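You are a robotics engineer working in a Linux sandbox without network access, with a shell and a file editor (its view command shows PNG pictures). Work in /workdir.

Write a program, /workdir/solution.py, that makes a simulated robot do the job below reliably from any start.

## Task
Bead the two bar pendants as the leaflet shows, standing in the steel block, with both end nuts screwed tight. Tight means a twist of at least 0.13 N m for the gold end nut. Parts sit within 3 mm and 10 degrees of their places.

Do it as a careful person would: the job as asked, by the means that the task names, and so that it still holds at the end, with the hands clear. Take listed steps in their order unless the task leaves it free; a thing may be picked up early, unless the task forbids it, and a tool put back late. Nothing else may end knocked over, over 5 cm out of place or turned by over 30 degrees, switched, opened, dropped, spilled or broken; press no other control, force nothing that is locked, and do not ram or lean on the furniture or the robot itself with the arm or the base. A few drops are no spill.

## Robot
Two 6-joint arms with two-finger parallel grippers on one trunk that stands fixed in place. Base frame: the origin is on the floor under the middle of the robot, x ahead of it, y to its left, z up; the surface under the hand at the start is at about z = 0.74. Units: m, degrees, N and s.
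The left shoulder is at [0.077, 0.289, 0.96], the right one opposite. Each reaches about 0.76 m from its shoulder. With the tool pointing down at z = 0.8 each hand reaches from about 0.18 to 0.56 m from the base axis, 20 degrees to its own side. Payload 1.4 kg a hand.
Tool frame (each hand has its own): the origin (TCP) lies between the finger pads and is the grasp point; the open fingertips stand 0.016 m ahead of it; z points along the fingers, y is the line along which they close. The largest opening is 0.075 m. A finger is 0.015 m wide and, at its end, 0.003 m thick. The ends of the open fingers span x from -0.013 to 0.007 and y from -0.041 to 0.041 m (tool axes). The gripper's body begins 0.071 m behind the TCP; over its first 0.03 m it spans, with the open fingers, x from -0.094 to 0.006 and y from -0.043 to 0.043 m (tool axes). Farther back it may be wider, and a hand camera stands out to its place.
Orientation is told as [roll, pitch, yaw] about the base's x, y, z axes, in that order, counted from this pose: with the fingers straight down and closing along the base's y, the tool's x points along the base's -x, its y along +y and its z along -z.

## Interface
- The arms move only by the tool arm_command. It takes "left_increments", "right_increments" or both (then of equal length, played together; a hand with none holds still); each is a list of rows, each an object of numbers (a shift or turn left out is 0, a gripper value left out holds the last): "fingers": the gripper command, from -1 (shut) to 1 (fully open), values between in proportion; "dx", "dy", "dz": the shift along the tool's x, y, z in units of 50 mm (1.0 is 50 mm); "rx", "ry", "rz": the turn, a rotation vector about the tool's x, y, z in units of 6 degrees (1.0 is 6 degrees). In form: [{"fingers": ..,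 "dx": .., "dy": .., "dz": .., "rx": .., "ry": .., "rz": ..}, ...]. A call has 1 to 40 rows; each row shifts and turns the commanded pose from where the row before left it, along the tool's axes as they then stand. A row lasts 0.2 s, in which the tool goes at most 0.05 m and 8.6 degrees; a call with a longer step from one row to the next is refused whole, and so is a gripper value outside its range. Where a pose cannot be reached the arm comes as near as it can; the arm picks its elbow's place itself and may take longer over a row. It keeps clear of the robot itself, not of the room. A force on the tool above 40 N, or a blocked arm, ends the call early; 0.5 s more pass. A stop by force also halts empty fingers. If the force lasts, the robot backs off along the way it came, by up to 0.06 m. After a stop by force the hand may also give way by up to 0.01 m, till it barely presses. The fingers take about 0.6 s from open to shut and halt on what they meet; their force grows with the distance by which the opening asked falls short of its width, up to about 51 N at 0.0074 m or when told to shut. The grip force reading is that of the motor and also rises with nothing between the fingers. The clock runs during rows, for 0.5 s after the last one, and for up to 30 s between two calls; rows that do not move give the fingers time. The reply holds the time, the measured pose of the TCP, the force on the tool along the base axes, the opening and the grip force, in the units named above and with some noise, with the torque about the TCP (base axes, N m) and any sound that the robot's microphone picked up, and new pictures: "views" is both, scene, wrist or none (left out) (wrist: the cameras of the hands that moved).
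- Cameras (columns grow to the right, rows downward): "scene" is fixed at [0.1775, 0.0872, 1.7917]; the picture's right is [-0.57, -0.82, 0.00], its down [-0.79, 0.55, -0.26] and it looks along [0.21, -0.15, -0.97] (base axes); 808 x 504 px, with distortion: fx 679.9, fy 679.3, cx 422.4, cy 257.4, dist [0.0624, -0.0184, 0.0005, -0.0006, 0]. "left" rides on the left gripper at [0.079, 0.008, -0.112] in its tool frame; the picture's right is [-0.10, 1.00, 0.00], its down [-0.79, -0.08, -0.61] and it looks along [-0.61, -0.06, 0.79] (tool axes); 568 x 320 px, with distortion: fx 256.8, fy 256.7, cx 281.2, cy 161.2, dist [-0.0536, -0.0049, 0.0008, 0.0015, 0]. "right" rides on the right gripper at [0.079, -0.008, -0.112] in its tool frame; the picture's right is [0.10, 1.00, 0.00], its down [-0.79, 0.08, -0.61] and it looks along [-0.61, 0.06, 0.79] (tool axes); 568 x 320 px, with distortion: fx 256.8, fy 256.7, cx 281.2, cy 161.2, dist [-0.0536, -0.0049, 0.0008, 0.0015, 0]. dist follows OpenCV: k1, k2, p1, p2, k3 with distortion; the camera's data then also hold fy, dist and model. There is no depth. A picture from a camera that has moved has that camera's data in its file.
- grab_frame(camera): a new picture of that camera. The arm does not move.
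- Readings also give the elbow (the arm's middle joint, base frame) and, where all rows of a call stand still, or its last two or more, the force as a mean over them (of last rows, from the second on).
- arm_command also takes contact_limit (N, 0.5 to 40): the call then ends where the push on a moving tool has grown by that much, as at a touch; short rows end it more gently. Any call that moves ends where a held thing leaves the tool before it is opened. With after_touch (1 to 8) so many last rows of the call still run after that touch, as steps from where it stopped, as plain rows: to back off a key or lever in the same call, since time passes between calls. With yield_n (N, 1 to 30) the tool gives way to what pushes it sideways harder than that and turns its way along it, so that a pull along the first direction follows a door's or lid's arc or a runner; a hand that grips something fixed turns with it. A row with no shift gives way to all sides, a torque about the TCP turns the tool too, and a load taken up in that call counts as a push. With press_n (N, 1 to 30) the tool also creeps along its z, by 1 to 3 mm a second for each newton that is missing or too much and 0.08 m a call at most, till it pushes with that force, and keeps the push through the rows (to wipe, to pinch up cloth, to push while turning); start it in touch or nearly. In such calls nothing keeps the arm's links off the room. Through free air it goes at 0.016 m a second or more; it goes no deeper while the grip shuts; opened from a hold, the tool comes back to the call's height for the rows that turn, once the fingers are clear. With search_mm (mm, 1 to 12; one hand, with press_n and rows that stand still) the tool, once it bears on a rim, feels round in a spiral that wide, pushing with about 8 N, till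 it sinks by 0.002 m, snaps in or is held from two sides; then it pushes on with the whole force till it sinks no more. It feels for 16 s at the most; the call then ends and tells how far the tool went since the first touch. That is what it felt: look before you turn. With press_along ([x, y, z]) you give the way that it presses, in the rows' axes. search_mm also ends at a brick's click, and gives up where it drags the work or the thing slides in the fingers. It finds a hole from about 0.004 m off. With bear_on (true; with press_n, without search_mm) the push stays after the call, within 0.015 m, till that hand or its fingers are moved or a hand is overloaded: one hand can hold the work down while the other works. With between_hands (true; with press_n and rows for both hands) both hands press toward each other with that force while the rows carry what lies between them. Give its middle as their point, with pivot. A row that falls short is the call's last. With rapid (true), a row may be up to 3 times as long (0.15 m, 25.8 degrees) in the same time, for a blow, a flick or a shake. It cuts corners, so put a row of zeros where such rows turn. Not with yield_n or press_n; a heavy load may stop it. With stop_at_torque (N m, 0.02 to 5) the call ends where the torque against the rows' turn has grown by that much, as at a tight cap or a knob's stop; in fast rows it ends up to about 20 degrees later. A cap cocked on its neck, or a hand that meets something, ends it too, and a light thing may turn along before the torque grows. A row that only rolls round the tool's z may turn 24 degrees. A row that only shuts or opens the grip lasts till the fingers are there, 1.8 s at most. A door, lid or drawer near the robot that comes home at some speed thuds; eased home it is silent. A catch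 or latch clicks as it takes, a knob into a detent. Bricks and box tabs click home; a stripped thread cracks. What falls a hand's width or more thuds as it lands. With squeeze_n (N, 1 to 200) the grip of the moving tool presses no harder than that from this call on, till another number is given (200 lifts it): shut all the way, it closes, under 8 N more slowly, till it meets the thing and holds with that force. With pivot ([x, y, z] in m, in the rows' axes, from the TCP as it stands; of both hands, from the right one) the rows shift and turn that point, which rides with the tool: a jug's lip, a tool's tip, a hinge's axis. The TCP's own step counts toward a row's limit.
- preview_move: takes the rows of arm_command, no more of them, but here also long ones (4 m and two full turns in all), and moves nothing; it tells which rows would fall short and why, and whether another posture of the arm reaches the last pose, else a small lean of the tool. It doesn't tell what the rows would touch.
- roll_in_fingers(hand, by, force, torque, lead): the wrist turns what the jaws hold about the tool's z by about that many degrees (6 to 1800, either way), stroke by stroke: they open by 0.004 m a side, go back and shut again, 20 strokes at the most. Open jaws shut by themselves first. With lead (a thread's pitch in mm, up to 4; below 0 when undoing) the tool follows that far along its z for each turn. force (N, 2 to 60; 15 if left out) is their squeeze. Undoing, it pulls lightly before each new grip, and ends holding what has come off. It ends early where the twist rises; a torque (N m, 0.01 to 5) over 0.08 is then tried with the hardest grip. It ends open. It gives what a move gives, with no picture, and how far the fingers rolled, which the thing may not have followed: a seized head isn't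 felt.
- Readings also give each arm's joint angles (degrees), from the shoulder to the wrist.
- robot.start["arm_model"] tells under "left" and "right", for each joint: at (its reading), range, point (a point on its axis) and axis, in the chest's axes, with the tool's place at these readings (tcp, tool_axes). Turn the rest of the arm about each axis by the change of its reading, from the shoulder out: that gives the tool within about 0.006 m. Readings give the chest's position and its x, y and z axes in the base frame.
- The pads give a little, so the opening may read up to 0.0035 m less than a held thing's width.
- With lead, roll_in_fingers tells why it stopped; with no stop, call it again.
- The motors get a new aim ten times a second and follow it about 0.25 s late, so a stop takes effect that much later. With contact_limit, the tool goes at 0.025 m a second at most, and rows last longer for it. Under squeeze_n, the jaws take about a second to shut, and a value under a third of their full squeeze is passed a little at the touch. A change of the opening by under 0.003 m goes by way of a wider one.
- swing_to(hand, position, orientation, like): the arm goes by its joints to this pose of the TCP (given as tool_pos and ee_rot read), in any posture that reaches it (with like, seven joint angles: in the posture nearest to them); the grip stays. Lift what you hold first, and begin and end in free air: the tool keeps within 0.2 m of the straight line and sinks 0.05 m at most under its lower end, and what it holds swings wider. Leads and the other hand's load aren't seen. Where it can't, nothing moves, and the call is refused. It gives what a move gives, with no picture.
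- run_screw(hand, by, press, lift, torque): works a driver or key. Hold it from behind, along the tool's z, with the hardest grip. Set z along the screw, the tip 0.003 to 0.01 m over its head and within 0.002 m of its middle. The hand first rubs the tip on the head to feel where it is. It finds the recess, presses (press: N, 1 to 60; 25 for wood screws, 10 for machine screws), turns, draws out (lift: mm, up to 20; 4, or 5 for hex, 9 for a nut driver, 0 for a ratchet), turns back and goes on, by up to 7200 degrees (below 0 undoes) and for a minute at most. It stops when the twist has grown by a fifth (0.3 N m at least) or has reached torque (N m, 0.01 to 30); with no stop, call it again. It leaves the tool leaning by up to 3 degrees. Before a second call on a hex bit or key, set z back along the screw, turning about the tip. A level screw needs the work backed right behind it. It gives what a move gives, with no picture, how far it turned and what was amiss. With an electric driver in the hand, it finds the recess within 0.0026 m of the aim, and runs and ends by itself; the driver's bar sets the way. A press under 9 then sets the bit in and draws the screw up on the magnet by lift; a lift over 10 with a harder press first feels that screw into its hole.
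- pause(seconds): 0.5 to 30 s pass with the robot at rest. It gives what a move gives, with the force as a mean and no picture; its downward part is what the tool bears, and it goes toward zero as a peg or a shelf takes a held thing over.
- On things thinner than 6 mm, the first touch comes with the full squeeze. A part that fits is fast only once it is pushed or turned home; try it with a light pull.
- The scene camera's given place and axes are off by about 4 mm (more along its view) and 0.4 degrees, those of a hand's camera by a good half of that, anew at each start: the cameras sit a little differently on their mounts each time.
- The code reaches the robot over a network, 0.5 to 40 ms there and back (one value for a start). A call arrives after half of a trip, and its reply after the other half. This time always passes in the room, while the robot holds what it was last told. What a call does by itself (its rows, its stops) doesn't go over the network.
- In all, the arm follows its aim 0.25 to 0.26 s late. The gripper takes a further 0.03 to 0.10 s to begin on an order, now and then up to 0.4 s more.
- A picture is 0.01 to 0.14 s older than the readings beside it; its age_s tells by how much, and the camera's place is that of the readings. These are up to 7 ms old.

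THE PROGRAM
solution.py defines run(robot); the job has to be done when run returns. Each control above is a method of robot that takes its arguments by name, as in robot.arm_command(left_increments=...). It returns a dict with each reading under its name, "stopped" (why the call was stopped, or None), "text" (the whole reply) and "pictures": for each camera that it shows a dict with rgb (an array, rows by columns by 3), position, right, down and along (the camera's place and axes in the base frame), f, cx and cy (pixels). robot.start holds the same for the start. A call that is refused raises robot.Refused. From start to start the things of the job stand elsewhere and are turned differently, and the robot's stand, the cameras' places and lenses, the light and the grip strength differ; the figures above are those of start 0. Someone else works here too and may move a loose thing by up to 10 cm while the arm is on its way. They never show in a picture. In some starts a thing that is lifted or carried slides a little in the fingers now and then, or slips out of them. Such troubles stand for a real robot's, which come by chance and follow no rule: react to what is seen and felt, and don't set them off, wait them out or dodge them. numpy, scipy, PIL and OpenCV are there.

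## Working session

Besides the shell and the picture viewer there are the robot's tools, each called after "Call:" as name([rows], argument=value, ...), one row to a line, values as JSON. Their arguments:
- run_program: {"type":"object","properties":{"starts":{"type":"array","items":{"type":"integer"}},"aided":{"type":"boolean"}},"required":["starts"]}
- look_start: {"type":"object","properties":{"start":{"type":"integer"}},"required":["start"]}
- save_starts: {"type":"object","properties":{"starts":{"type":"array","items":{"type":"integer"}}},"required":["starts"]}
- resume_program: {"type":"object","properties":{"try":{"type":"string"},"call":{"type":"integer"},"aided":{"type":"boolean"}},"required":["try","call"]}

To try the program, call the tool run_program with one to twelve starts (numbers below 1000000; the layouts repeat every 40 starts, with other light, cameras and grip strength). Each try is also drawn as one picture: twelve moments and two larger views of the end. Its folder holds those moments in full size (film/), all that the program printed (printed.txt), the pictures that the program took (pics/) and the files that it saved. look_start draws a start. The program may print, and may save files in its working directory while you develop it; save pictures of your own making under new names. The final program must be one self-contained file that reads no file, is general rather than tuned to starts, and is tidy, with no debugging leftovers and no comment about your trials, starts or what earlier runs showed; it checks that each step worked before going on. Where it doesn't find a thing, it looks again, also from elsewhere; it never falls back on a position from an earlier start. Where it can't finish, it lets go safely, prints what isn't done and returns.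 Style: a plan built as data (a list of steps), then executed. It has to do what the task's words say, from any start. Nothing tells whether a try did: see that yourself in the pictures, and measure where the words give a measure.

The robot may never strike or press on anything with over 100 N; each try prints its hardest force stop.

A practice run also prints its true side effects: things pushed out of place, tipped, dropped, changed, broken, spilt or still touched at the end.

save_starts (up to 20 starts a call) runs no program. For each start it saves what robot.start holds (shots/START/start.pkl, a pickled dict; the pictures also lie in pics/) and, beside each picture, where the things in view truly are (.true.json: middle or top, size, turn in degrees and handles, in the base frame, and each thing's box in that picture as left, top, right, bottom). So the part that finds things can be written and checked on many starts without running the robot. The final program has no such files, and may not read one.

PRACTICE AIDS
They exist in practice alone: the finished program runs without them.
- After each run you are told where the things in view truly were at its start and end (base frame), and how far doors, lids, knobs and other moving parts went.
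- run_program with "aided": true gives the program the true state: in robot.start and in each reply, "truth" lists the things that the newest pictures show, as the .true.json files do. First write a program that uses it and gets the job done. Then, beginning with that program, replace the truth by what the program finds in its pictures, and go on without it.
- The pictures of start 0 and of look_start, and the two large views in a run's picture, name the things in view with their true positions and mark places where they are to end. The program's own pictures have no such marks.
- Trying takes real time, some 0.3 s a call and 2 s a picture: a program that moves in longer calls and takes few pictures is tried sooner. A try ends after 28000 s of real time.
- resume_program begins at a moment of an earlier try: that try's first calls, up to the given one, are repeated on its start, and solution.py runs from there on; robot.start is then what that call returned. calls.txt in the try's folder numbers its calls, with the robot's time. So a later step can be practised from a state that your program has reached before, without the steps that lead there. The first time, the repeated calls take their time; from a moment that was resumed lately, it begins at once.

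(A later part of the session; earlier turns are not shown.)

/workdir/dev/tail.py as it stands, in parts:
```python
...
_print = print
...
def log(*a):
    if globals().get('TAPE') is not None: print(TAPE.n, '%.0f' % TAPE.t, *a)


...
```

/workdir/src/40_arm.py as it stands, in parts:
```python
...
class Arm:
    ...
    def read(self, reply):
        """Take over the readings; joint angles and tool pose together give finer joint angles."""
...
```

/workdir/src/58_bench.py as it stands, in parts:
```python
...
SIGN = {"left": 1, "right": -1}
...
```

Call:
run_program(starts=[121,122,124,125,133,134,136,140,145,167,171,178], aided=true)

```text
start 121: the program ran to its end; ended at 1180 s after 618 calls; force stops 0; side effects: none; picture: runs/029_start121/film.png
truly, at the start (base frame, m): gold pendant bar middle [0.525, -0.22, 0.79], turned -90.0 degrees; red bead middle [0.618, -0.09, 0.746], turned -127.0 degrees; white bead middle [0.395, -0.113, 0.756], turned -168.0 degrees; black bead middle [0.315, 0.095, 0.746], turned -108.0 degrees; white bead middle [0.507, 0.14, 0.756], turned 167.0 degrees; gold pendant bar middle [0.525, -0.28, 0.79], turned -90.0 degrees; green bead middle [0.548, 0.046, 0.756], turned -146.0 degrees; blue bead middle [0.54, 0.336, 0.746], turned 81.0 degrees; yellow bead middle [0.393, 0.002, 0.756], turned -8.0 degrees; blue bead middle [0.32, 0.158, 0.746], turned 32.0 degrees; gold end nut middle [0.557, -0.146, 0.758], turned 104.0 degrees; gold end nut middle [0.558, -0.32, 0.758], turned 8.0 degrees; purple bead middle [0.42, 0.172, 0.756], turned -90.0 degrees; pink bead middle [0.475, 0.22, 0.756], turned -90.0 degrees; steel beading block middle [0.485, -0.05, 0.763], turned -90.0 degrees; grey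 beading board middle [0.475, -0.05, 0.752], turned -90.0 degrees
truly, at the end (base frame, m): gold pendant bar middle [0.485, -0.015, 0.802], turned -95.0 degrees; red bead middle [0.485, -0.015, 0.791], turned -28.0 degrees; white bead middle [0.485, -0.015, 0.826], turned -170.0 degrees; black bead middle [0.485, -0.015, 0.814], turned -104.0 degrees; white bead middle [0.485, -0.015, 0.802], turned 140.0 degrees; gold pendant bar middle [0.485, -0.085, 0.802], turned -95.0 degrees; green bead middle [0.485, -0.085, 0.791], turned -159.0 degrees; blue bead middle [0.485, -0.085, 0.802], turned 21.0 degrees; yellow bead middle [0.485, -0.085, 0.814], turned -47.0 degrees; blue bead middle [0.485, -0.086, 0.826], turned 3.0 degrees; gold end nut middle [0.485, -0.015, 0.84], turned 79.0 degrees; gold end nut middle [0.485, -0.085, 0.84], turned -29.0 degrees; purple bead middle [0.42, 0.172, 0.756], turned -90.0 degrees; pink bead middle [0.475, 0.22, 0.756], turned -90.0 degrees
calls 618 pictures 107

start 122: the program ran to its end; ended at 1010 s after 409 calls; force stops 0; side effects: none; picture: runs/029_start122/film.png
truly, at the start (base frame, m): gold pendant bar middle [0.425, -0.17, 0.79], turned -90.0 degrees; red bead middle [0.222, 0.21, 0.746], turned 48.0 degrees; white bead middle [0.465, 0.211, 0.756], turned 78.0 degrees; black bead middle [0.48, 0.259, 0.756], turned -34.0 degrees; white bead middle [0.535, -0.05, 0.746], turned 58.0 degrees; gold pendant bar middle [0.425, -0.23, 0.79], turned -90.0 degrees; green bead middle [0.41, 0.3, 0.756], turned 91.0 degrees; blue bead middle [0.224, 0.008, 0.746], turned 118.0 degrees; yellow bead middle [0.22, 0.109, 0.746], turned -153.0 degrees; blue bead middle [0.506, 0.09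, 0.746], turned 83.0 degrees; gold end nut middle [0.377, -0.091, 0.758], turned -172.0 degrees; gold end nut middle [0.387, -0.307, 0.758], turned 113.0 degrees; purple bead middle [0.32, 0.222, 0.756], turned -90.0 degrees; pink bead middle [0.375, 0.27, 0.756], turned -90.0 degrees; steel beading block middle [0.385, 0.0, 0.763], turned -90.0 degrees; grey beading board middle [0.375, 0.0, 0.752], turned -90.0 degrees
truly, at the end (base frame, m): gold pendant bar middle [0.385, 0.035, 0.802], turned -95.0 degrees; red bead middle [0.385, 0.035, 0.791], turned 19.0 degrees; white bead middle [0.385, 0.035, 0.802], turned 47.0 degrees; black bead middle [0.385, 0.035, 0.814], turned -78.0 degrees; white bead middle [0.385, 0.035, 0.826], turned 56.0 degrees; gold pendant bar middle [0.385, -0.035, 0.802], turned -95.0 degrees; green bead middle [0.384, -0.035, 0.791], turned 34.0 degrees; blue bead middle [0.385, -0.035, 0.826], turned 104.0 degrees; yellow bead middle [0.385, -0.035, 0.814], turned -153.0 degrees; blue bead middle [0.384, -0.035, 0.802], turned 63.0 degrees; gold end nut middle [0.385, 0.035, 0.84], turned 143.0 degrees; gold end nut middle [0.385, -0.035, 0.84], turned 85.0 degrees; pink bead middle [0.375, 0.27, 0.756], turned -90.0 degrees; purple bead middle [0.32, 0.222, 0.756], turned -90.0 degrees; yellow polishing cloth middle [0.54, 0.527, 0.757]; teal display cloth middle [0.555, -0.535, 0.766]
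calls 409 pictures 96

start 124: the program ran to its end; ended at 1277 s after 514 calls; force stops 0; side effects: none; picture: runs/029_start124/film.png
truly, at the start (base frame, m): gold pendant bar middle [0.425, -0.22, 0.79], turned -90.0 degrees; red bead middle [0.427, 0.338, 0.746], turned 95.0 degrees; white bead middle [0.449, -0.022, 0.756], turned 78.0 degrees; black bead middle [0.519, 0.067, 0.746], turned -164.0 degrees; white bead middle [0.218, 0.091, 0.746], turned -100.0 degrees; gold pendant bar middle [0.425, -0.28, 0.79], turned -90.0 degrees; green bead middle [0.289, 0.008, 0.756], turned -96.0 degrees; blue bead middle [0.222, 0.054, 0.746], turned -15.0 degrees; yellow bead middle [0.45, -0.189, 0.756], turned 47.0 degrees; blue bead middle [0.422, 0.126, 0.756], turned 100.0 degrees; gold end nut middle [0.364, -0.142, 0.758], turned 106.0 degrees; gold end nut middle [0.373, -0.347, 0.758], turned 90.0 degrees; purple bead middle [0.32, 0.172, 0.756], turned -90.0 degrees; steel beading block middle [0.385, -0.05, 0.763], turned -90.0 degrees; grey beading board middle [0.375, -0.05, 0.752], turned -90.0 degrees; pink bead middle [0.375, 0.22, 0.756], turned -90.0 degrees
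truly, at the end (base frame, m): gold pendant bar middle [0.385, -0.015, 0.802], turned -96.0 degrees; red bead middle [0.385, -0.015, 0.791], turned 37.0 degrees; white bead middle [0.385, -0.015, 0.826], turned 69.0 degrees; black bead middle [0.385, -0.015, 0.814], turned 175.0 degrees; white bead middle [0.385, -0.015, 0.802], turned -117.0 degrees; gold pendant bar middle [0.384, -0.085, 0.802], turned -95.0 degrees; green bead middle [0.384, -0.086, 0.791], turned -99.0 degrees; blue bead middle [0.384, -0.085, 0.826], turned -24.0 degrees; yellow bead middle [0.384, -0.085, 0.814], turned 48.0 degrees; blue bead middle [0.384, -0.085, 0.802], turned 76.0 degrees; gold end nut middle [0.385, -0.015, 0.84], turned 83.0 degrees; gold end nut middle [0.384, -0.085, 0.84], turned 77.0 degrees; pink bead middle [0.375, 0.22, 0.756], turned -90.0 degrees; purple bead middle [0.32, 0.172, 0.756], turned -90.0 degrees; yellow polishing cloth middle [0.54, 0.477, 0.757]; teal display cloth middle [0.555, -0.585, 0.766]
calls 514 pictures 98

start 125: the program ran to its end; ended at 986 s after 440 calls; force stops 0; side effects: none; picture: runs/029_start125/film.png
truly, at the start (base frame, m): gold pendant bar middle [0.475, -0.27, 0.79], turned -90.0 degrees; red bead middle [0.515, 0.26, 0.746], turned 50.0 degrees; white bead middle [0.277, 0.162, 0.746], turned 167.0 degrees; black bead middle [0.411, 0.205, 0.756], turned -88.0 degrees; white bead middle [0.342, -0.045, 0.756], turned -129.0 degrees; gold pendant bar middle [0.475, -0.33, 0.79], turned -90.0 degrees; green bead middle [0.415, 0.288, 0.746], turned 60.0 degrees; blue bead middle [0.374, -0.007, 0.756], turned -105.0 degrees; yellow bead middle [0.328, -0.136, 0.756], turned -99.0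 degrees; blue bead middle [0.505, -0.139, 0.756], turned 150.0 degrees; gold end nut middle [0.411, -0.234, 0.758], turned -104.0 degrees; gold end nut middle [0.552, -0.386, 0.748], turned -160.0 degrees; steel beading block middle [0.435, -0.1, 0.763], turned -90.0 degrees; grey beading board middle [0.425, -0.1, 0.752], turned -90.0 degrees; purple bead middle [0.37, 0.122, 0.756], turned -90.0 degrees; pink bead middle [0.425, 0.17, 0.756], turned -90.0 degrees
truly, at the end (base frame, m): gold pendant bar middle [0.435, -0.065, 0.802], turned -95.0 degrees; red bead middle [0.435, -0.065, 0.791], turned 0.0 degrees; white bead middle [0.435, -0.065, 0.802], turned 134.0 degrees; black bead middle [0.435, -0.065, 0.814], turned -119.0 degrees; gold pendant bar middle [0.434, -0.135, 0.802], turned -95.0 degrees; green bead middle [0.434, -0.135, 0.791], turned -10.0 degrees; blue bead middle [0.434, -0.135, 0.802], turned -144.0 degrees; yellow bead middle [0.434, -0.135, 0.814], turned -111.0 degrees; blue bead middle [0.434, -0.135, 0.826], turned 138.0 degrees; gold end nut middle [0.435, -0.065, 0.84], turned -127.0 degrees; pink bead middle [0.425, 0.17, 0.756], turned -90.0 degrees; purple bead middle [0.37, 0.122, 0.756], turned -90.0 degrees; yellow polishing cloth middle [0.59, 0.427, 0.757]; steel beading block middle [0.435, -0.1, 0.763], turned -90.0 degrees; grey beading board middle [0.425, -0.1, 0.752], turned -90.0 degrees
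calls 440 pictures 89

start 133: the program ran to its end; ended at 1128 s after 486 calls; force stops 0; side effects: none; picture: runs/029_start133/film.png
truly, at the start (base frame, m): gold pendant bar middle [0.525, -0.32, 0.79], turned -90.0 degrees; red bead middle [0.415, -0.185, 0.756], turned -107.0 degrees; white bead middle [0.384, -0.221, 0.756], turned -48.0 degrees; black bead middle [0.532, 0.225, 0.746], turned -159.0 degrees; white bead middle [0.413, -0.144, 0.756], turned -93.0 degrees; gold pendant bar middle [0.525, -0.38, 0.79], turned -90.0 degrees; green bead middle [0.341, -0.07, 0.746], turned -95.0 degrees; blue bead middle [0.621, 0.05, 0.746], turned -63.0 degrees; yellow bead middle [0.461, 0.208, 0.746], turned 163.0 degrees; blue bead middle [0.694, 0.075, 0.746], turned -44.0 degrees; gold end nut middle [0.423, -0.288, 0.758], turned 165.0 degrees; gold end nut middle [0.51, -0.458, 0.758], turned -41.0 degrees; purple bead middle [0.42, 0.072, 0.756], turned -90.0 degrees; pink bead middle [0.475, 0.12, 0.756], turned -90.0 degrees; steel beading block middle [0.485, -0.15, 0.763], turned -90.0 degrees; grey beading board middle [0.475, -0.15, 0.752], turned -90.0 degrees
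truly, at the end (base frame, m): gold pendant bar middle [0.485, -0.115, 0.802], turned -95.0 degrees; red bead middle [0.485, -0.115, 0.791], turned -103.0 degrees; white bead middle [0.485, -0.115, 0.826], turned -127.0 degrees; black bead middle [0.485, -0.115, 0.814], turned 126.0 degrees; white bead middle [0.485, -0.115, 0.802], turned -106.0 degrees; gold pendant bar middle [0.484, -0.185, 0.802], turned -95.0 degrees; green bead middle [0.484, -0.185, 0.791], turned -139.0 degrees; blue bead middle [0.485, -0.185, 0.802], turned -102.0 degrees; yellow bead middle [0.484, -0.185, 0.814], turned 112.0 degrees; blue bead middle [0.485, -0.185, 0.826], turned -88.0 degrees; gold end nut middle [0.485, -0.115, 0.84], turned 158.0 degrees; gold end nut middle [0.484, -0.185, 0.84], turned -79.0 degrees; pink bead middle [0.475, 0.12, 0.756], turned -90.0 degrees; purple bead middle [0.42, 0.072, 0.756], turned -90.0 degrees; steel beading block middle [0.485, -0.15, 0.763], turned -90.0 degrees; grey beading board middle [0.475, -0.15, 0.752], turned -90.0 degrees
calls 486 pictures 105

start 134: the program ran to its end; ended at 1279 s after 501 calls; force stops 0; side effects: none; picture: runs/029_start134/film.png
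truly, at the start (base frame, m): gold pendant bar middle [0.425, -0.17, 0.79], turned -90.0 degrees; red bead middle [0.477, 0.173, 0.756], turned -163.0 degrees; white bead middle [0.348, 0.343, 0.747], turned -178.0 degrees; black bead middle [0.299, 0.267, 0.756], turned 38.0 degrees; white bead middle [0.475, 0.125, 0.756], turned -61.0 degrees; gold pendant bar middle [0.425, -0.23, 0.79], turned -90.0 degrees; green bead middle [0.439, 0.361, 0.746], turned 71.0 degrees; blue bead middle [0.223, 0.145, 0.746], turned 4.0 degrees; yellow bead middle [0.447, 0.089, 0.756], turned -34.0 degrees; blue bead middle [0.244, 0.048, 0.746], turned 51.0 degrees; gold end nut middle [0.475, -0.111, 0.758], turned 6.0 degrees; gold end nut middle [0.512, -0.22, 0.748], turned 58.0 degrees; steel beading block middle [0.385, 0.0, 0.763], turned -90.0 degrees; grey beading board middle [0.375, 0.0, 0.752], turned -90.0 degrees; purple bead middle [0.32, 0.222, 0.756], turned -90.0 degrees; pink bead middle [0.375, 0.27, 0.756], turned -90.0 degrees
truly, at the end (base frame, m): gold pendant bar middle [0.385, 0.035, 0.802], turned -96.0 degrees; red bead middle [0.385, 0.035, 0.791], turned 166.0 degrees; white bead middle [0.385, 0.035, 0.802], turned -7.0 degrees; black bead middle [0.385, 0.035, 0.814], turned 19.0 degrees; white bead middle [0.385, 0.035, 0.826], turned -73.0 degrees; gold pendant bar middle [0.384, -0.035, 0.802], turned -95.0 degrees; green bead middle [0.384, -0.035, 0.791], turned 4.0 degrees; blue bead middle [0.384, -0.035, 0.826], turned 2.0 degrees; yellow bead middle [0.384, -0.035, 0.814], turned -56.0 degrees; blue bead middle [0.384, -0.035, 0.802], turned -10.0 degrees; gold end nut middle [0.385, 0.035, 0.84], turned -39.0 degrees; gold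 end nut middle [0.384, -0.035, 0.84], turned 42.0 degrees; pink bead middle [0.375, 0.27, 0.756], turned -90.0 degrees; purple bead middle [0.32, 0.222, 0.756], turned -90.0 degrees; yellow polishing cloth middle [0.54, 0.527, 0.757]; teal display cloth middle [0.555, -0.535, 0.766]
calls 501 pictures 107

start 136: the program ran to its end; ended at 478 s after 158 calls; force stops 0; side effects: none; picture: runs/029_start136/film.png
truly, at the start (base frame, m): gold pendant bar middle [0.375, -0.27, 0.79], turned -90.0 degrees; red bead middle [0.192, -0.049, 0.746], turned -145.0 degrees; white bead middle [0.243, -0.034, 0.756], turned 63.0 degrees; black bead middle [0.184, 0.148, 0.746], turned 86.0 degrees; white bead middle [0.278, -0.239, 0.756], turned -13.0 degrees; gold pendant bar middle [0.375, -0.33, 0.79], turned -90.0 degrees; green bead middle [0.411, 0.084, 0.756], turned 6.0 degrees; blue bead middle [0.498, 0.012, 0.746], turned -95.0 degrees; yellow bead middle [0.432, 0.05, 0.756], turned 2.0 degrees; blue bead middle [0.198, -0.189, 0.746], turned 81.0 degrees; gold end nut middle [0.346, -0.192, 0.758], turned -31.0 degrees; gold end nut middle [0.338, -0.418, 0.746], turned -180.0 degrees; purple bead middle [0.27, 0.122, 0.756], turned -90.0 degrees; pink bead middle [0.325, 0.17, 0.756], turned -90.0 degrees; steel beading block middle [0.335, -0.1, 0.763], turned -90.0 degrees; grey beading board middle [0.325, -0.1, 0.752], turned -90.0 degrees
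truly, at the end (base frame, m): gold pendant bar middle [0.334, -0.065, 0.802], turned -90.0 degrees; red bead middle [0.192, -0.049, 0.746], turned -145.0 degrees; white bead middle [0.243, -0.034, 0.756], turned 63.0 degrees; black bead middle [0.184, 0.148, 0.746], turned 86.0 degrees; white bead middle [0.278, -0.239, 0.756], turned -13.0 degrees; gold pendant bar middle [0.334, -0.136, 0.802], turned -90.0 degrees; green bead middle [0.411, 0.084, 0.756], turned 6.0 degrees; blue bead middle [0.498, 0.012, 0.746], turned -95.0 degrees; yellow bead middle [0.432, 0.05, 0.756], turned 2.0 degrees; blue bead middle [0.198, -0.189, 0.746], turned 81.0 degrees; gold end nut middle [0.346, -0.192, 0.758], turned -31.0 degrees; gold end nut middle [0.338, -0.418, 0.746], turned -180.0 degrees; pink bead middle [0.325, 0.17, 0.756], turned -90.0 degrees; yellow polishing cloth middle [0.49, 0.427, 0.757]; purple bead middle [0.27, 0.122, 0.756], turned -90.0 degrees; steel beading block middle [0.335, -0.1, 0.763], turned -90.0 degrees
calls 158 pictures 72

start 140: the program ran to its end; ended at 2998 s after 956 calls; force stops 0; side effects: none; picture: runs/029_start140/film.png
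truly, at the start (base frame, m): gold pendant bar middle [0.425, -0.12, 0.79], turned -90.0 degrees; red bead middle [0.317, -0.023, 0.756], turned -1.0 degrees; white bead middle [0.542, 0.116, 0.747], turned 88.0 degrees; black bead middle [0.222, 0.281, 0.746], turned 127.0 degrees; white bead middle [0.276, 0.294, 0.756], turned 31.0 degrees; gold pendant bar middle [0.425, -0.18, 0.79], turned -90.0 degrees; green bead middle [0.467, 0.26, 0.756], turned -147.0 degrees; blue bead middle [0.342, -0.086, 0.756], turned 129.0 degrees; yellow bead middle [0.211, -0.109, 0.746], turned -108.0 degrees; blue bead middle [0.244, -0.046, 0.746], turned -12.0 degrees; gold end nut middle [0.484, -0.097, 0.758], turned -22.0 degrees; gold end nut middle [0.424, -0.28, 0.747], turned -10.0 degrees; purple bead middle [0.32, 0.272, 0.756], turned -90.0 degrees; pink bead middle [0.375, 0.32, 0.756], turned -90.0 degrees; steel beading block middle [0.385, 0.05, 0.763], turned -90.0 degrees; grey beading board middle [0.375, 0.05, 0.752], turned -90.0 degrees
truly, at the end (base frame, m): gold pendant bar middle [0.385, 0.085, 0.802], turned -95.0 degrees; red bead middle [0.385, 0.085, 0.791], turned 2.0 degrees; white bead middle [0.385, 0.085, 0.826], turned 81.0 degrees; black bead middle [0.385, 0.085, 0.814], turned 50.0 degrees; white bead middle [0.385, 0.085, 0.802], turned -64.0 degrees; gold pendant bar middle [0.385, 0.015, 0.802], turned -90.0 degrees; green bead middle [0.385, 0.016, 0.791], turned 158.0 degrees; blue bead middle [0.385, 0.016, 0.826], turned 149.0 degrees; yellow bead middle [0.385, 0.016, 0.814], turned -88.0 degrees; blue bead middle [0.385, 0.016, 0.803], turned -54.0 degrees; gold end nut middle [0.385, 0.085, 0.84], turned -42.0 degrees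; gold end nut middle [0.364, -0.233, 0.756], turned -78.0 degrees; pink bead middle [0.375, 0.32, 0.756], turned -90.0 degrees; purple bead middle [0.32, 0.272, 0.756], turned -90.0 degrees; teal display cloth middle [0.555, -0.485, 0.766]; yellow polishing cloth middle [0.54, 0.577, 0.757]
calls 956 pictures 392

start 145: the program ran to its end; ended at 1101 s after 507 calls; force stops 0; side effects: none; picture: runs/029_start145/film.png
truly, at the start (base frame, m): gold pendant bar middle [0.475, -0.17, 0.79], turned -90.0 degrees; red bead middle [0.316, 0.185, 0.756], turned -174.0 degrees; white bead middle [0.598, -0.098, 0.746], turned -109.0 degrees; black bead middle [0.381, 0.01, 0.756], turned 103.0 degrees; white bead middle [0.593, 0.001, 0.746], turned 50.0 degrees; gold pendant bar middle [0.475, -0.23, 0.79], turned -90.0 degrees; green bead middle [0.418, 0.117, 0.756], turned 128.0 degrees; blue bead middle [0.571, 0.065, 0.746], turned 144.0 degrees; yellow bead middle [0.319, 0.063, 0.756], turned 42.0 degrees; blue bead middle [0.37, -0.028, 0.756], turned -74.0 degrees; gold end nut middle [0.47, -0.112, 0.758], turned -56.0 degrees; gold end nut middle [0.545, -0.291, 0.746], turned -73.0 degrees; steel beading block middle [0.435, 0.0, 0.763], turned -90.0 degrees; grey beading board middle [0.425, 0.0, 0.752], turned -90.0 degrees; purple bead middle [0.37, 0.222, 0.756], turned -90.0 degrees; pink bead middle [0.425, 0.27, 0.756], turned -90.0 degrees
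truly, at the end (base frame, m): gold pendant bar middle [0.435, 0.035, 0.802], turned -95.0 degrees; red bead middle [0.435, 0.035, 0.791], turned 155.0 degrees; white bead middle [0.435, 0.035, 0.826], turned -75.0 degrees; black bead middle [0.435, 0.035, 0.814], turned 66.0 degrees; white bead middle [0.435, 0.035, 0.802], turned 41.0 degrees; gold pendant bar middle [0.435, -0.035, 0.802], turned -95.0 degrees; green bead middle [0.434, -0.035, 0.791], turned 112.0 degrees; blue bead middle [0.434, -0.035, 0.802], turned 125.0 degrees; yellow bead middle [0.434, -0.035, 0.814], turned 40.0 degrees; blue bead middle [0.434, -0.035, 0.826], turned -59.0 degrees; gold end nut middle [0.435, 0.035, 0.84], turned -79.0 degrees; gold end nut middle [0.435, -0.035, 0.84], turned -176.0 degrees; purple bead middle [0.37, 0.222, 0.756], turned -90.0 degrees; pink bead middle [0.425, 0.27, 0.756], turned -90.0 degrees
calls 507 pictures 114

start 167: the program ran to its end; ended at 1049 s after 464 calls; force stops 0; side effects: none; picture: runs/029_start167/film.png
truly, at the start (base frame, m): gold pendant bar middle [0.425, -0.27, 0.79], turned -90.0 degrees; red bead middle [0.444, -0.213, 0.756], turned -80.0 degrees; white bead middle [0.388, 0.08, 0.756], turned -134.0 degrees; black bead middle [0.452, -0.04, 0.756], turned -94.0 degrees; white bead middle [0.366, 0.248, 0.746], turned -107.0 degrees; gold pendant bar middle [0.425, -0.33, 0.79], turned -90.0 degrees; green bead middle [0.433, -0.008, 0.756], turned -165.0 degrees; blue bead middle [0.239, 0.04, 0.747], turned 67.0 degrees; yellow bead middle [0.517, 0.183, 0.746], turned -148.0 degrees; blue bead middle [0.463, 0.172, 0.756], turned -4.0 degrees; gold end nut middle [0.355, -0.21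, 0.758], turned 138.0 degrees; gold end nut middle [0.402, -0.397, 0.758], turned -131.0 degrees; purple bead middle [0.32, 0.122, 0.756], turned -90.0 degrees; pink bead middle [0.375, 0.17, 0.756], turned -90.0 degrees; steel beading block middle [0.385, -0.1, 0.763], turned -90.0 degrees; grey beading board middle [0.375, -0.1, 0.752], turned -90.0 degrees
truly, at the end (base frame, m): white bead middle [0.385, -0.065, 0.826], turned 143.0 degrees; black bead middle [0.385, -0.065, 0.814], turned -124.0 degrees; gold pendant bar middle [0.385, -0.135, 0.802], turned -95.0 degrees; green bead middle [0.384, -0.135, 0.791], turned -160.0 degrees; blue bead middle [0.384, -0.135, 0.826], turned -148.0 degrees; gold end nut middle [0.385, -0.065, 0.84], turned 108.0 degrees; pink bead middle [0.375, 0.17, 0.756], turned -90.0 degrees; purple bead middle [0.32, 0.122, 0.756], turned -90.0 degrees; yellow polishing cloth middle [0.54, 0.427, 0.757]; steel beading block middle [0.385, -0.1, 0.763], turned -90.0 degrees; grey beading board middle [0.375, -0.1, 0.752], turned -90.0 degrees
calls 464 pictures 103

start 171: the program ran to its end; ended at 1438 s after 579 calls; force stops 0; side effects: none; picture: runs/029_start171/film.png
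truly, at the start (base frame, m): gold pendant bar middle [0.475, -0.27, 0.79], turned -90.0 degrees; red bead middle [0.275, -0.03, 0.746], turned -136.0 degrees; white bead middle [0.508, 0.075, 0.756], turned 131.0 degrees; black bead middle [0.366, -0.095, 0.756], turned 32.0 degrees; white bead middle [0.512, 0.022, 0.756], turned 73.0 degrees; gold pendant bar middle [0.475, -0.33, 0.79], turned -90.0 degrees; green bead middle [0.523, 0.139, 0.756], turned -61.0 degrees; blue bead middle [0.346, -0.034, 0.756], turned -125.0 degrees; yellow bead middle [0.489, -0.109, 0.756], turned 88.0 degrees; blue bead middle [0.488, 0.267, 0.746], turned 139.0 degrees; gold end nut middle [0.41, -0.21, 0.758], turned 90.0 degrees; gold end nut middle [0.413, -0.43, 0.747], turned 146.0 degrees; steel beading block middle [0.435, -0.1, 0.763], turned -90.0 degrees; grey beading board middle [0.425, -0.1, 0.752], turned -90.0 degrees; purple bead middle [0.37, 0.122, 0.756], turned -90.0 degrees; pink bead middle [0.425, 0.17, 0.756], turned -90.0 degrees
truly, at the end (base frame, m): red bead middle [0.435, -0.065, 0.791], turned -170.0 degrees; white bead middle [0.435, -0.064, 0.802], turned 109.0 degrees; black bead middle [0.435, -0.064, 0.814], turned 42.0 degrees; white bead middle [0.435, -0.064, 0.826], turned 87.0 degrees; gold pendant bar middle [0.435, -0.135, 0.802], turned -95.0 degrees; green bead middle [0.434, -0.135, 0.791], turned -103.0 degrees; blue bead middle [0.434, -0.135, 0.802], turned 87.0 degrees; gold end nut middle [0.435, -0.065, 0.84], turned 67.0 degrees; pink bead middle [0.425, 0.17, 0.756], turned -90.0 degrees; yellow polishing cloth middle [0.59, 0.427, 0.757]; steel beading block middle [0.435, -0.1, 0.763], turned -90.0 degrees;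 grey beading board middle [0.425, -0.1, 0.752], turned -90.0 degrees
calls 579 pictures 154

start 178: the program ran to its end; ended at 1059 s after 486 calls; force stops 0; side effects: none; picture: runs/029_start178/film.png
truly, at the start (base frame, m): gold pendant bar middle [0.525, -0.22, 0.79], turned -90.0 degrees; red bead middle [0.31, -0.012, 0.746], turned 70.0 degrees; white bead middle [0.505, 0.174, 0.756], turned -95.0 degrees; black bead middle [0.707, 0.163, 0.746], turned 106.0 degrees; white bead middle [0.312, -0.141, 0.746], turned 131.0 degrees; gold pendant bar middle [0.525, -0.28, 0.79], turned -90.0 degrees; green bead middle [0.472, 0.116, 0.756], turned 174.0 degrees; blue bead middle [0.512, 0.048, 0.756], turned -164.0 degrees; yellow bead middle [0.406, -0.197, 0.756], turned -108.0 degrees; blue bead middle [0.409, 0.258, 0.756], turned 115.0 degrees; gold end nut middle [0.488, -0.175, 0.758], turned -57.0 degrees; gold end nut middle [0.461, -0.317, 0.758], turned -54.0 degrees; purple bead middle [0.42, 0.172, 0.756], turned -90.0 degrees; pink bead middle [0.475, 0.22, 0.756], turned -90.0 degrees; steel beading block middle [0.485, -0.05, 0.763], turned -90.0 degrees; grey beading board middle [0.475, -0.05, 0.752], turned -90.0 degrees
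truly, at the end (base frame, m): gold pendant bar middle [0.485, -0.015, 0.802], turned -95.0 degrees; red bead middle [0.485, -0.015, 0.791], turned 58.0 degrees; white bead middle [0.485, -0.015, 0.802], turned -106.0 degrees; black bead middle [0.485, -0.015, 0.814], turned 63.0 degrees; white bead middle [0.485, -0.015, 0.826], turned 133.0 degrees; gold pendant bar middle [0.485, -0.085, 0.802], turned -95.0 degrees; green bead middle [0.485, -0.084, 0.791], turned 147.0 degrees; blue bead middle [0.485, -0.084, 0.826], turned 178.0 degrees; yellow bead middle [0.485, -0.084, 0.814], turned -100.0 degrees; blue bead middle [0.485, -0.084, 0.802], turned 62.0 degrees; gold end nut middle [0.485, -0.015, 0.84], turned -83.0 degrees; gold end nut middle [0.485, -0.085, 0.84], turned -92.0 degrees; purple bead middle [0.42, 0.172, 0.756], turned -90.0 degrees; pink bead middle [0.475, 0.22, 0.756], turned -90.0 degrees
calls 486 pictures 98
```

```bash
cd /workdir; cat dev/sum.py | head -30; python3 dev/sum.py 029 | cut -c1-700; grep -c SLID runs/029*/log.txt | tr '\n' ' '; cut -c1-200 tmp/plan_all.txt | grep -E "NOGRIP|LOOP|Err|\?"; wc -l tmp/plan_all.txt
```

```text
"""sum.py RUN: troubles of each start"""
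import sys,glob,re
for d in sorted(glob.glob('/workdir/runs/'+sys.argv[1]+'*'),key=lambda d:int(d.split('start')[-1])):
    L=open(d+'/log.txt').read().split('\n'); n=0; out=[]; nd=0
    for l in L:
        m=re.match(r'(\d+) (\d+) ',l)
        if m:
            n=m.group(1); t=m.group(2)
            if ' short ' in l: out.append(f'{n}:SHORT')
        elif l.startswith('Not done'): nd+=1
        elif l and not l.startswith('Both'): out.append(f'{n}:'+l.replace(' part','').replace('the ','')[:int(sys.argv[2]) if len(sys.argv)>2 else 70])
    o=[]
    for x in out:
        if o and o[-1].split(':',1)[1].rstrip('*')==x.split(':',1)[1]: o[-1]+='*'
        else: o.append(x)
    print(d.split('start')[-1],f't={t}','DONE' if any(l.startswith('Both') for l in L) else f'LEFT {nd}',' | '.join(o))
121 t=1171 DONE 104:string red (left): red is not in its place
122 t=1001 DONE 
124 t=1268 DONE 329:tighten nut (left): nut did not get tight
125 t=977 DONE 
133 t=1120 DONE 
134 t=1269 DONE 343:tighten nut (left): nut did not get tight
136 t=452 LEFT 12 57:SHORT | 63:string red (left): there is no way to grip red*****
140 t=2985 LEFT 2 458:cap nut (right): nut could not be brought into reach*****
145 t=1092 DONE 81:string green (right): green is not where it was seen
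167 t=1040 DONE 225:string blue (right): blue is not where it was seen
171 t=1429 DONE 430:cap nut (right): nut could not be brought into reach
178 t=1049 DONE 79:string green (right): green is not where it was seen
runs/029_start121/log.txt:1 runs/029_start122/log.txt:1 runs/029_start124/log.txt:0 runs/029_start125/log.txt:1 runs/029_start133/log.txt:0 runs/029_start134/log.txt:0 runs/029_start136/log.txt:0 runs/029_start140/log.txt:0 runs/029_start145/log.txt:3 runs/029_start167/log.txt:0 runs/029_start171/log.txt:2 runs/029_start178/log.txt:1 11 gr:l25 bl:l25 ye:r12 Tr24/15 nu129:r17>-22(90),r21>21(90),r21>21(90),r21>21(90),r21>21(90),r21>21(90),r21>21(90),LOOP Tr24/15 79s
37 Tr24/15 nu129:r21>-15(93),r21>21(90),r21>21(90),r21>21(90),r21>21(90),r21>21(90),r21>21(90),LOOP Tr24/15 80s
40 tmp/plan_all.txt
```

```bash
cd /workdir; cat > dev/lg.sh <<'E'
#!/bin/bash
# lg.sh RUN_startN from to [exclude regex]
awk -v a=$2 -v b=$3 '($1+0>=a && $1+0<=b)' /workdir/runs/$1/log.txt | grep -v -E "${4:-line up|colour|look }" | cut -c1-${5:-150}
E
chmod +x dev/lg.sh; dev/lg.sh 029_start121 66 104; echo; grep -h -B1 -A1 SLID runs/029*/log.txt | grep -E "SLID|hold" | cut -c1-120
```

```text
78 167 touch 0.9
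81 170 sighted red [2.42 0.66 0.  ] 0.93 [623.98 -92.72 746.  ]
81 170 off [-1.83 -0.83 -4.59]
82 172 shut 13.7
85 175 SLID 3.8730564893578925 0.55
85 175 hold [ 2.71 -0.15 17.09] [ 1.94 -0.06  3.36] 0.31
86 179 hold [ 2.82  0.1  17.03] [ 0.11  0.25 -0.06] 0.63
86 179 rod [ 0. -0.  0.] -0.0
86 179   over [-17.21   0.49  -3.7 ]
93 186     down [ 0.06 -0.09 -3.07] [-0.02  0.89  0.05  0.02 -0.03 -0.08]
94 187     again [-1.93 -0.31 -9.2 ] [ 0.    0.82  0.01 -0.09  0.11  0.1 ]
95 189 lowered [-0.54 -0.37 -0.04]
98 192 on bar red [-3.18 -2.61  0.  ] 0.33
101 197 on bar red [-0.36 -0.99  0.  ] 0.42
104 202 on bar red [-1.18 -0.27  0.  ] 0.42
104 202 ===== string red left 1

85 175 SLID 3.8730564893578925 0.55
85 175 hold [ 2.71 -0.15 17.09] [ 1.94 -0.06  3.36] 0.31
129 290 SLID 1.7501391419389338 0.57
129 290 hold [ 0.34  0.   15.19] [0.63 0.13 1.63] 0.49
166 341 SLID 0.8749999999999952 0.93
166 341 hold [ 0.38  0.   14.24] [0.31 0.   0.82] 0.9
152 313 SLID 0.8736347558316563 0.66
152 313 hold [ 1.55  0.13 14.  ] [0.36 0.12 0.8 ] 0.63
231 434 SLID 1.874443641251496 0.6
231 434 hold [-0.6   0.   15.72] [ 0.66 -0.37  1.76] 0.57
402 845 SLID 2.1248161062435904 0.42
402 845 hold [-0.93  0.25 13.66] [1.42 0.12 1.58] 0.43
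378 819 SLID 4.374906792860854 0.41
378 819 hold [ 0.89  0.25 14.97] [0.43 0.25 4.35] 0.36
469 1110 SLID 2.7499681385547623 0.31
469 1110 hold [ 1.29  0.75 13.32] [0.27 0.75 2.74] 0.31
203 387 SLID 0.8752130682569242 0.41
203 387 hold [-0.5   0.12 16.66] [ 0.58 -0.13  0.65] 0.42
```

```bash
cd /workdir; dev/lg.sh 029_start124 255 370 "line up|colour|look |  bar|survey|parts" 110 | awk '/turned/{printf "%s:%s/%s/%s ",$1,$(NF-2),$(NF-1),$NF; next} {print}' | tail -22 | cut -c1-1200;  dev/lg.sh 029_start134 265 385 "line up|colour|look |  bar|survey|parts" 110 | awk '/turned/{printf "%s:%s/%s/%s ",$1,$(NF-2),$(NF-1),$NF; next} {print}' | tail -16| cut -c1-1200
```

```text
257 509 on bar nut [ 0.67 -0.33  0.  ] 0.74
257 509 ===== tighten nut left 0
261:-0.61]/0.04/12.7 265:-0.67]/0.07/12.7 269:-0.38]/0.03/12.1 273:-0.44]/0.08/12.4 277:-0.62]/0.03/12.6 281:-0.33]/0.03/12.1 285:-0.58]/0.07/12.0 289:-0.42]/0.08/12.0 293:-0.19]/0.03/12.1 297:-0.47]/0.06/11.9 301:-0.49]/0.09/11.9 305:-0.73]/0.05/12.0 309:-0.81]/0.14/12.1 313:]/0.1/12.0 317:-0.66]/0.03/12.4 321:-0.75]/0.07/12.1 325:-0.61]/0.06/12.1 329:]/0.09/12.3 331 762 ===== tighten nut left 1
346 803 bar [0.13 0.14 0.   0.   0.   0.17 0.2  0.3  0.24 0.  ] [0.07 0.16 0.   0.   0.   0.26 0.36 0.45 0.37 
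346 803 bar [0.12 0.17 0.   0.   0.   0.16 0.17 0.   0.28 0.12] [0.05 0.11 0.   0.   0.   0.27 0.29 0.   0.45 
350:-0.65]/0.1/12.3 354:-0.63]/0.02/12.8 358:-0.66]/0.1/12.0 362:-0.81]/0.1/12.1 366:-0.67]/0.06/12.1 370:-0.72]/0.04/12.0 
267 570     down [-0.81 -1.42 -4.76] [ 0.06  0.71  0.04 -0.01  0.08 -0.03]
268 570 capped [-1.1  -1.29  3.31]
271 574 on bar nut [0.48 0.34 0.  ] 0.78
271 574 ===== tighten nut left 0
275:-0.38]/0.02/12.6 279:-0.51]/0.07/12.4 283:]/0.04/12.3 287:-0.72]/0.07/12.3 291:]/0.06/12.0 295:-0.59]/0.07/12.2 299:]/0.01/12.2 303:-0.67]/0.11/12.0 307:-0.46]/0.06/12.3 311:-0.58]/0.05/12.2 315:-0.67]/0.04/12.5 319:-0.86]/0.11/12.2 323:-0.69]/0.18/12.3 327:-0.77]/0.13/12.2 331:-0.89]/0.12/12.2 335:-0.71]/0.12/12.2 339:-0.66]/0.08/12.3 343:-0.87]/0.12/12.0 345 823 ===== tighten nut left 1
360 864 bar [0.16 0.2  0.31 0.21 0.   0.12 0.13 0.   0.   0.  ] [0.28 0.38 0.48 0.38 0.   0.07 0.15 0.   0.   
360 864 bar [0.16 0.18 0.   0.24 0.11 0.14 0.16 0.   0.   0.  ] [0.28 0.3  0.   0.46 0.25 0.05 0.11 0.   0.   
364:-0.64]/0.07/12.9 368:-0.85]/0.07/12.8 372:-0.93]/0.12/12.4 376:-0.62]/0.13/12.3 380:-0.94]/0.17/12.4 384:-1.03]/0.17/12.2 
```

```bash
cd /workdir; cat > dev/nuts.py <<'E'
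"""nuts.py RUN: each stroke: wrist lag, moment, true turn of the nut"""
exec(open('/workdir/dev/lib.py').read())
import re
for d in sorted(glob.glob('/workdir/runs/'+sys.argv[1]+'*')):
    T=pickle.load(open(d+'/tape.pkl','rb'))
    for l in open(d+'/log.txt'):
        w=l.split()
        if '===== tighten' in l: side=w[5]; _print('\n'+d[-3:],w[0],side,end=': ')
        if ' squeeze ' in l: _print('| S%s %sN'%(w[3],w[4]),end=' ')
        if ' pulled ' in l: _print('=',w[3],end=' ')
        if ' turned ' in l:
            n=int(w[0]); lag=float(re.findall(r'\[(.*?)\]',l)[0].split()[5])
            def nut(n):
                c=[x for x in T[n][2].get('truth') or [] if 'nut' in x['name'] and x['centre'][2]>.83]
                b=[x for x in T[n][2].get('truth') or [] if 'block' in x['name']]
                if not c: return None
                return max(c,key=lambda x:x['centre'][1]*SIGN[side])
            a,b=nut(n-1),nut(n)
            _print('%.1f'%-lag+('(%d)'%((a['yaw']-b['yaw']+90)%360-90) if a and b else ''),end=' ')
E
python3 dev/nuts.py 029 | cut -c1-420
```

```text
121 414 left: 0.5(100) 0.3(100) 0.8(98) 0.3(99) 0.6(100) 0.5(100) 0.2(100) 0.3(101) 0.4(100) 0.5(100) 0.5(99) 0.4(100) 0.7(100) 0.8(100) 0.5(100) 0.6(100) 0.5(99) 0.3(100) 0.6(100) 0.7(99) 0.6(100) 0.9(89) | S44 44.5N 1.0(7) 1.2(8) 1.2(7) 1.4(8) 1.4(8) 1.8(7) = 0.202 
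121 541 right: 0.8(160) 0.5(159) 0.9(159) 0.6(160) 0.6(160) 0.1(160) 0.5(160) 0.4(160) 0.3(160) 0.6(160) 0.6(160) 0.3(160) 0.3(160) 1.1(131) | S44 44.9N 1.1(7) 1.4(7) 1.6(8) 1.3(4) 1.7(1) 1.9(6) = 0.212 
122 253 left: 0.4(177) 0.5(179) 0.5(179) 0.7(179) 0.5(179) 0.3(180) 0.5(180) 0.4(180) 0.5(180) 0.7(180) 0.5(180) 0.7(180) 0.9(29) | S44 40.5N 1.1(7) 1.4(7) 1.0(2) 1.1(0) 1.4(2) 1.9(7) = 0.214 
122 339 right: 0.4(181) 0.3(181) 0.3(181) 0.6(180) 0.4(181) 0.2(180) 0.3(180) 0.5(180) 0.5(181) 0.5(181) 0.5(181) 0.6(180) 0.9(39) | S44 41.4N 1.1(7) 1.2(7) 1.4(7) 1.5(7) 2.0(8) = 0.239 
124 257 left: 0.6(179) 0.7(179) 0.4(179) 0.4(180) 0.6(180) 0.3(180) 0.6(179) 0.4(180) 0.2(180) 0.5(180) 0.5(179) 0.7(179) 0.8(32) 0.6(5) 0.7(4) 0.8(4) 0.6(3) 0.6(3) 
124 331 left: 0.7(3) 0.6(2) 0.7(3) 0.8(3) 0.7(4) 0.7(3) 1.0(3) 0.9(3) 0.8(3) 0.8(3) 1.0(4) 1.1(4) | S44 39.7N 1.1(3) 1.4(1) 1.8(4) 1.8(6) 1.6(1) 1.1(0) 1.2(0) 1.9(2) | S50 50.8N 1.8(6) 2.2(8) = 0.234 
124 436 right: 0.3(180) 0.6(180) 0.5(180) 0.2(181) 0.5(180) 0.8(180) 0.4(180) 0.4(180) 0.7(180) 0.5(180) 0.6(181) 0.7(180) 0.6(47) 0.8(5) 1.1(4) | S44 39.6N 1.1(4) 1.4(1) 1.7(5) 1.3(7) 1.8(7) = 0.2 
125 269 left: 0.5(178) 0.5(178) 0.6(179) 0.1(180) 0.5(180) 0.4(180) 0.3(180) 0.4(180) 0.7(179) 0.7(179) 0.3(180) 0.9(179) | S44 44.7N 0.8(7) 0.9(8) 1.3(8) 1.1(8) 1.5(7) 1.4(8) 1.4(8) 1.6(7) | S50 44.3N 1.3(6) 1.2(0) 1.2(0) 1.9(2) = 0.215 
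125 367 right: 0.5(177) 0.5(180) 0.3(180) 0.4(180) 0.6(180) 0.4(180) 0.5(180) 0.5(180) 0.3(180) 0.6(180) 0.4(180) 0.7(180) 0.8(50) 1.1(11) | S44 43.9N 1.2(7) 1.5(7) 1.7(7) 1.8(6) = 0.204 
133 329 left: 0.6(180) 0.4(180) 0.3(180) 0.6(180) 0.1(180) 0.4(180) 0.4(180) 0.3(180) 0.7(180) 0.1(180) 0.5(180) 1.1(179) | S44 39.8N 1.0(7) 1.2(8) 1.0(8) 1.2(7) 1.6(8) 1.8(7) = 0.208 
133 417 right: 0.4(179) 0.5(180) 0.6(180) 0.6(180) 0.4(180) 0.6(180) 0.1(181) 0.4(180) 0.5(180) 0.5(180) 0.3(180) 0.3(180) 1.2(59) | S44 40.7N 1.4(6) 1.3(8) 1.7(7) 1.9(8) = 0.22 
134 271 left: 0.4(179) 0.5(178) 0.6(180) 0.7(180) 0.5(180) 0.6(180) 0.6(180) 0.7(180) 0.5(180) 0.6(180) 0.7(180) 0.9(179) 0.7(36) 0.8(5) 0.9(4) 0.7(4) 0.7(4) 0.9(3) 
134 345 left: 0.6(3) 0.8(2) 0.9(5) 0.6(5) 0.9(5) 1.0(5) 1.2(5) | S44 45.3N 1.6(7) 2.0(7) 1.9(8) 2.3(7) = 0.237 
134 422 right: 0.5(179) 0.3(180) 0.4(180) 0.3(180) 0.4(180) 0.3(180) 0.3(180) 0.5(180) 0.3(180) 0.5(180) 0.3(180) 0.4(180) 0.7(52) 0.6(5) 0.7(4) 0.9(4) | S44 40.7N 1.3(6) 1.8(2) = 0.208 
140 320 left: 0.3(177) 0.4(179) 0.6(180) 0.5(180) 0.5(180) 0.4(180) 0.6(180) 0.3(180) 0.2(181) 0.3(180) -0.0(180) 0.5(181) 1.2(46) | S44 43.5N 1.3(5) 1.7(5) 1.4(7) 2.0(6) = 0.241 
145 301 left: 0.3(180) 0.5(179) 0.4(179) 0.7(180) 0.5(180) 0.2(181) 0.7(180) 0.6(180) 0.5(180) 0.4(180) 0.4(180) 1.3(179) | S44 41.4N 1.1(7) 1.1(8) 1.2(7) 1.4(8) 1.3(4) 1.4(4) 1.4(6) 1.7(6) | S50 51.9N 2.0(6) = 0.222 
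145 430 right: 0.3(180) 0.2(180) 0.5(180) 0.6(180) 0.7(180) 0.7(180) 0.6(180) 0.4(180) 0.6(180) 0.2(180) 0.6(181) 0.9(180) | S44 40.4N 0.8(7) 0.6(8) 0.8(8) 0.8(7) 1.1(8) 1.4(7) 1.4(8) 1.3(8) | S50 51.8N 1.6(6) 1.6(8) 1.6(8) 1.9(7) = 0.219 
167 304 left: 0.4(179) 0.2(178) 0.2(180) 0.4(180) 0.4(180) 0.3(180) 0.5(179) 0.6(180) 0.4(180) 0.7(180) 0.3(180) 1.0(179) | S44 42.4N 0.8(7) 1.1(8) 1.4(7) 0.9(9) 1.4(7) 1.3(8) 1.7(7) 1.7(8) | S50 46.1N 1.6(7) 1.9(7) = 0.226 
167 396 right: 0.7(179) 0.3(180) 0.2(180) 0.7(180) 0.6(180) 0.4(180) 0.6(179) 0.4(180) 0.3(181) 0.4(180) 0.5(180) 0.7(179) 1.1(57) | S44 40.9N 1.3(7) 1.3(8) 1.9(7) = 0.215 
171 290 left: 0.4(180) 0.5(180) 0.6(180) 0.4(181) 0.4(180) 0.5(180) 0.2(180) 0.3(180) 0.4(180) 0.2(180) 0.4(181) 0.9(180) | S44 41.5N 1.2(7) 1.3(8) 1.3(8) 1.3(8) 1.4(7) 1.7(8) 1.8(7) = 0.206 
171 509 right: 0.3(179) 0.3(178) 0.4(180) 0.4(180) 0.3(180) 0.4(180) 0.7(180) 0.3(180) 0.2(180) 0.3(180) 0.5(180) 0.7(180) 1.1(55) | S44 40.4N 1.4(6) 1.3(4) 1.3(0) 1.5(2) 1.8(7) = 0.209 
178 312 left: 0.4(120) 0.5(120) 0.4(121) 0.5(120) 0.6(120) 0.5(120) 0.6(120) 0.6(120) 0.5(120) 0.5(120) 0.7(120) 0.5(120) 0.2(120) 0.4(120) 0.6(120) 0.2(120) 0.8(119) 0.6(118) 1.2(49) | S44 41.6N 1.2(6) 1.6(7) 1.8(7) 2.0(7) = 0.235 
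178 418 right: 0.5(177) 0.5(179) 0.5(180) 0.3(180) 0.5(180) 0.5(180) 0.5(180) 0.2(180) 0.5(180) 0.4(180) 0.5(180) 0.8(180) 1.1(65) | S44 41.1N 1.4(7) 1.7(7) 1.9(8) = 0.215 
```

```bash
cd /workdir; dev/lg.sh 029_start121 57 94 "colour|look " 130 | head -40; python3 - <<'E'
exec(open('/workdir/dev/lib.py').read())
T=pickle.load(open('/workdir/runs/029_start121/tape.pkl','rb'))
for i in range(74,95):
    r=T[i][2]; t=[x for x in r['truth'] if 'red' in x['name']]
    _print(i,T[i][0][:5],len(T[i][1].get('right_increments',[])),r['right_tool_pos'],r['right_joint angles'][1:5],t and t[0]['centre'])
E
```

```text
59 143 rod [ 0.77 -0.31  0.  ] 0.61
59 143 ===== string red left 0
59 143 grip red [624.48 -91.54 746.  ] right [15. 28.] [-1.19  0.   14.63] True
64 150 sighted red [-2.92 -1.84  0.  ] 0.91 [621.56 -93.38 746.  ]
66 154     line up [-6.44 -1.39] [-0.06  1.24 -0.15 -0.99  0.14 -0.12]
68 156     line up [ 1.41 -0.51] [-0.04  0.08  0.16 -0.85 -0.38  0.01]
70 158     line up [-1.56  0.31] [-0.09  0.12 -0.36  0.46 -0.19  0.01]
72 160     line up [1.95 0.16] [-0.02 -0.11  0.38 -0.39 -0.06 -0.01]
74 162     line up [-1.66  0.05] [-0.02  0.07  0.13  0.03 -0.04 -0.02]
78 167 touch 0.9
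81 170 sighted red [2.42 0.66 0.  ] 0.93 [623.98 -92.72 746.  ]
81 170 off [-1.83 -0.83 -4.59]
82 172 shut 13.7
85 175 SLID 3.8730564893578925 0.55
85 175 hold [ 2.71 -0.15 17.09] [ 1.94 -0.06  3.36] 0.31
86 179 hold [ 2.82  0.1  17.03] [ 0.11  0.25 -0.06] 0.63
86 179 rod [ 0. -0.  0.] -0.0
86 179   over [-17.21   0.49  -3.7 ]
86 179     line up [-17.18  -0.35] [ 0.01  1.13 -1.99 -0.06  0.23  0.11]
87 180     line up [ 1.18 -0.3 ] [ 0.04 -0.01  0.51 -0.65  0.03  0.01]
88 181     line up [ 0.5  -0.37] [ 0.   -0.56 -0.02 -0.11 -0.03  0.09]
89 182     line up [-0.97 -0.32] [ 0.09 -0.12  0.06  0.07 -0.42 -0.09]
90 183     line up [ 0.74 -0.24] [ 0.02  0.    0.02 -0.25 -0.47  0.03]
91 184     line up [-0.82  0.2 ] [ 0.02  0.03 -0.02  0.26 -0.34  0.04]
92 185     line up [0.46 0.07] [-0.   -0.01 -0.   -0.31  0.29  0.  ]
93 186     down [ 0.06 -0.09 -3.07] [-0.02  0.89  0.05  0.02 -0.03 -0.08]
94 187     again [-1.93 -0.31 -9.2 ] [ 0.    0.82  0.01 -0.09  0.11  0.1 ]
74 arm_c 1 [0.6155, -0.0904, 0.7667] [72.8, 0.0, 39.6, 40.0] [0.618, -0.09, 0.746]
75 arm_c 4 [0.6175, -0.09, 0.7664] [73.0, 0.0, 39.4, 39.7] [0.618, -0.09, 0.746]
76 arm_c 1 [0.6175, -0.09, 0.7665] [73.0, 0.0, 39.4, 39.7] [0.618, -0.09, 0.746]
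77 arm_c 7 [0.6148, -0.0912, 0.7565] [74.1, 0.0, 39.1, 39.7] [0.618, -0.09, 0.746]
78 arm_c 1 [0.6147, -0.0913, 0.7564] [74.2, 0.0, 39.1, 39.7] [0.618, -0.09, 0.746]
79 arm_c 3 [0.6152, -0.0912, 0.7572] [74.3, 0.0, 38.7, 40.0] [0.618, -0.09, 0.746]
80 arm_c 1 [0.6152, -0.0912, 0.7572] [74.3, 0.0, 38.7, 40.0] [0.618, -0.09, 0.746]
81 arm_c 1 [0.6152, -0.0912, 0.7572] [74.3, 0.0, 38.7, 40.0] [0.618, -0.09, 0.746]
82 arm_c 2 [0.615, -0.091, 0.7572] [74.2, 0.0, 38.9, 39.9] [0.618, -0.089, 0.746]
83 arm_c 7 [0.6152, -0.092, 0.7735] [73.5, 0.0, 36.4, 43.4] [0.616, -0.09, 0.761]
84 arm_c 1 [0.6152, -0.092, 0.7735] [73.5, 0.0, 36.4, 43.4] [0.616, -0.09, 0.761]
85 arm_c 1 [0.6152, -0.092, 0.7736] [73.5, 0.0, 36.4, 43.4] [0.616, -0.09, 0.762]
86 arm_c 14 [0.4755, -0.0258, 0.8613] [42.4, 0.0, 74.0, 40.5] [0.472, -0.023, 0.841]
87 arm_c 2 [0.4907, -0.0163, 0.868] [42.5, 0.0, 73.5, 36.8] [0.494, -0.009, 0.856]
88 arm_c 1 [0.4903, -0.0164, 0.8683] [42.4, 0.0, 73.5, 36.9] [0.493, -0.009, 0.856]
89 arm_c 2 [0.4896, -0.018, 0.8671] [42.5, 0.0, 73.4, 37.3] [0.492, -0.01, 0.855]
90 arm_c 2 [0.491, -0.0175, 0.8677] [42.5, 0.0, 73.4, 37.0] [0.494, -0.009, 0.856]
91 arm_c 2 [0.4904, -0.0188, 0.8676] [42.5, 0.0, 73.4, 37.2] [0.493, -0.01, 0.855]
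92 arm_c 2 [0.491, -0.018, 0.8677] [42.5, 0.0, 73.4, 37.0] [0.494, -0.01, 0.856]
93 arm_c 4 [0.49, -0.0183, 0.861] [43.3, 0.0, 73.4, 37.0] [0.493, -0.01, 0.849]
94 arm_c 2 [0.4888, -0.0194, 0.855] [44.0, 0.0, 73.4, 37.1] [0.491, -0.011, 0.843]
```

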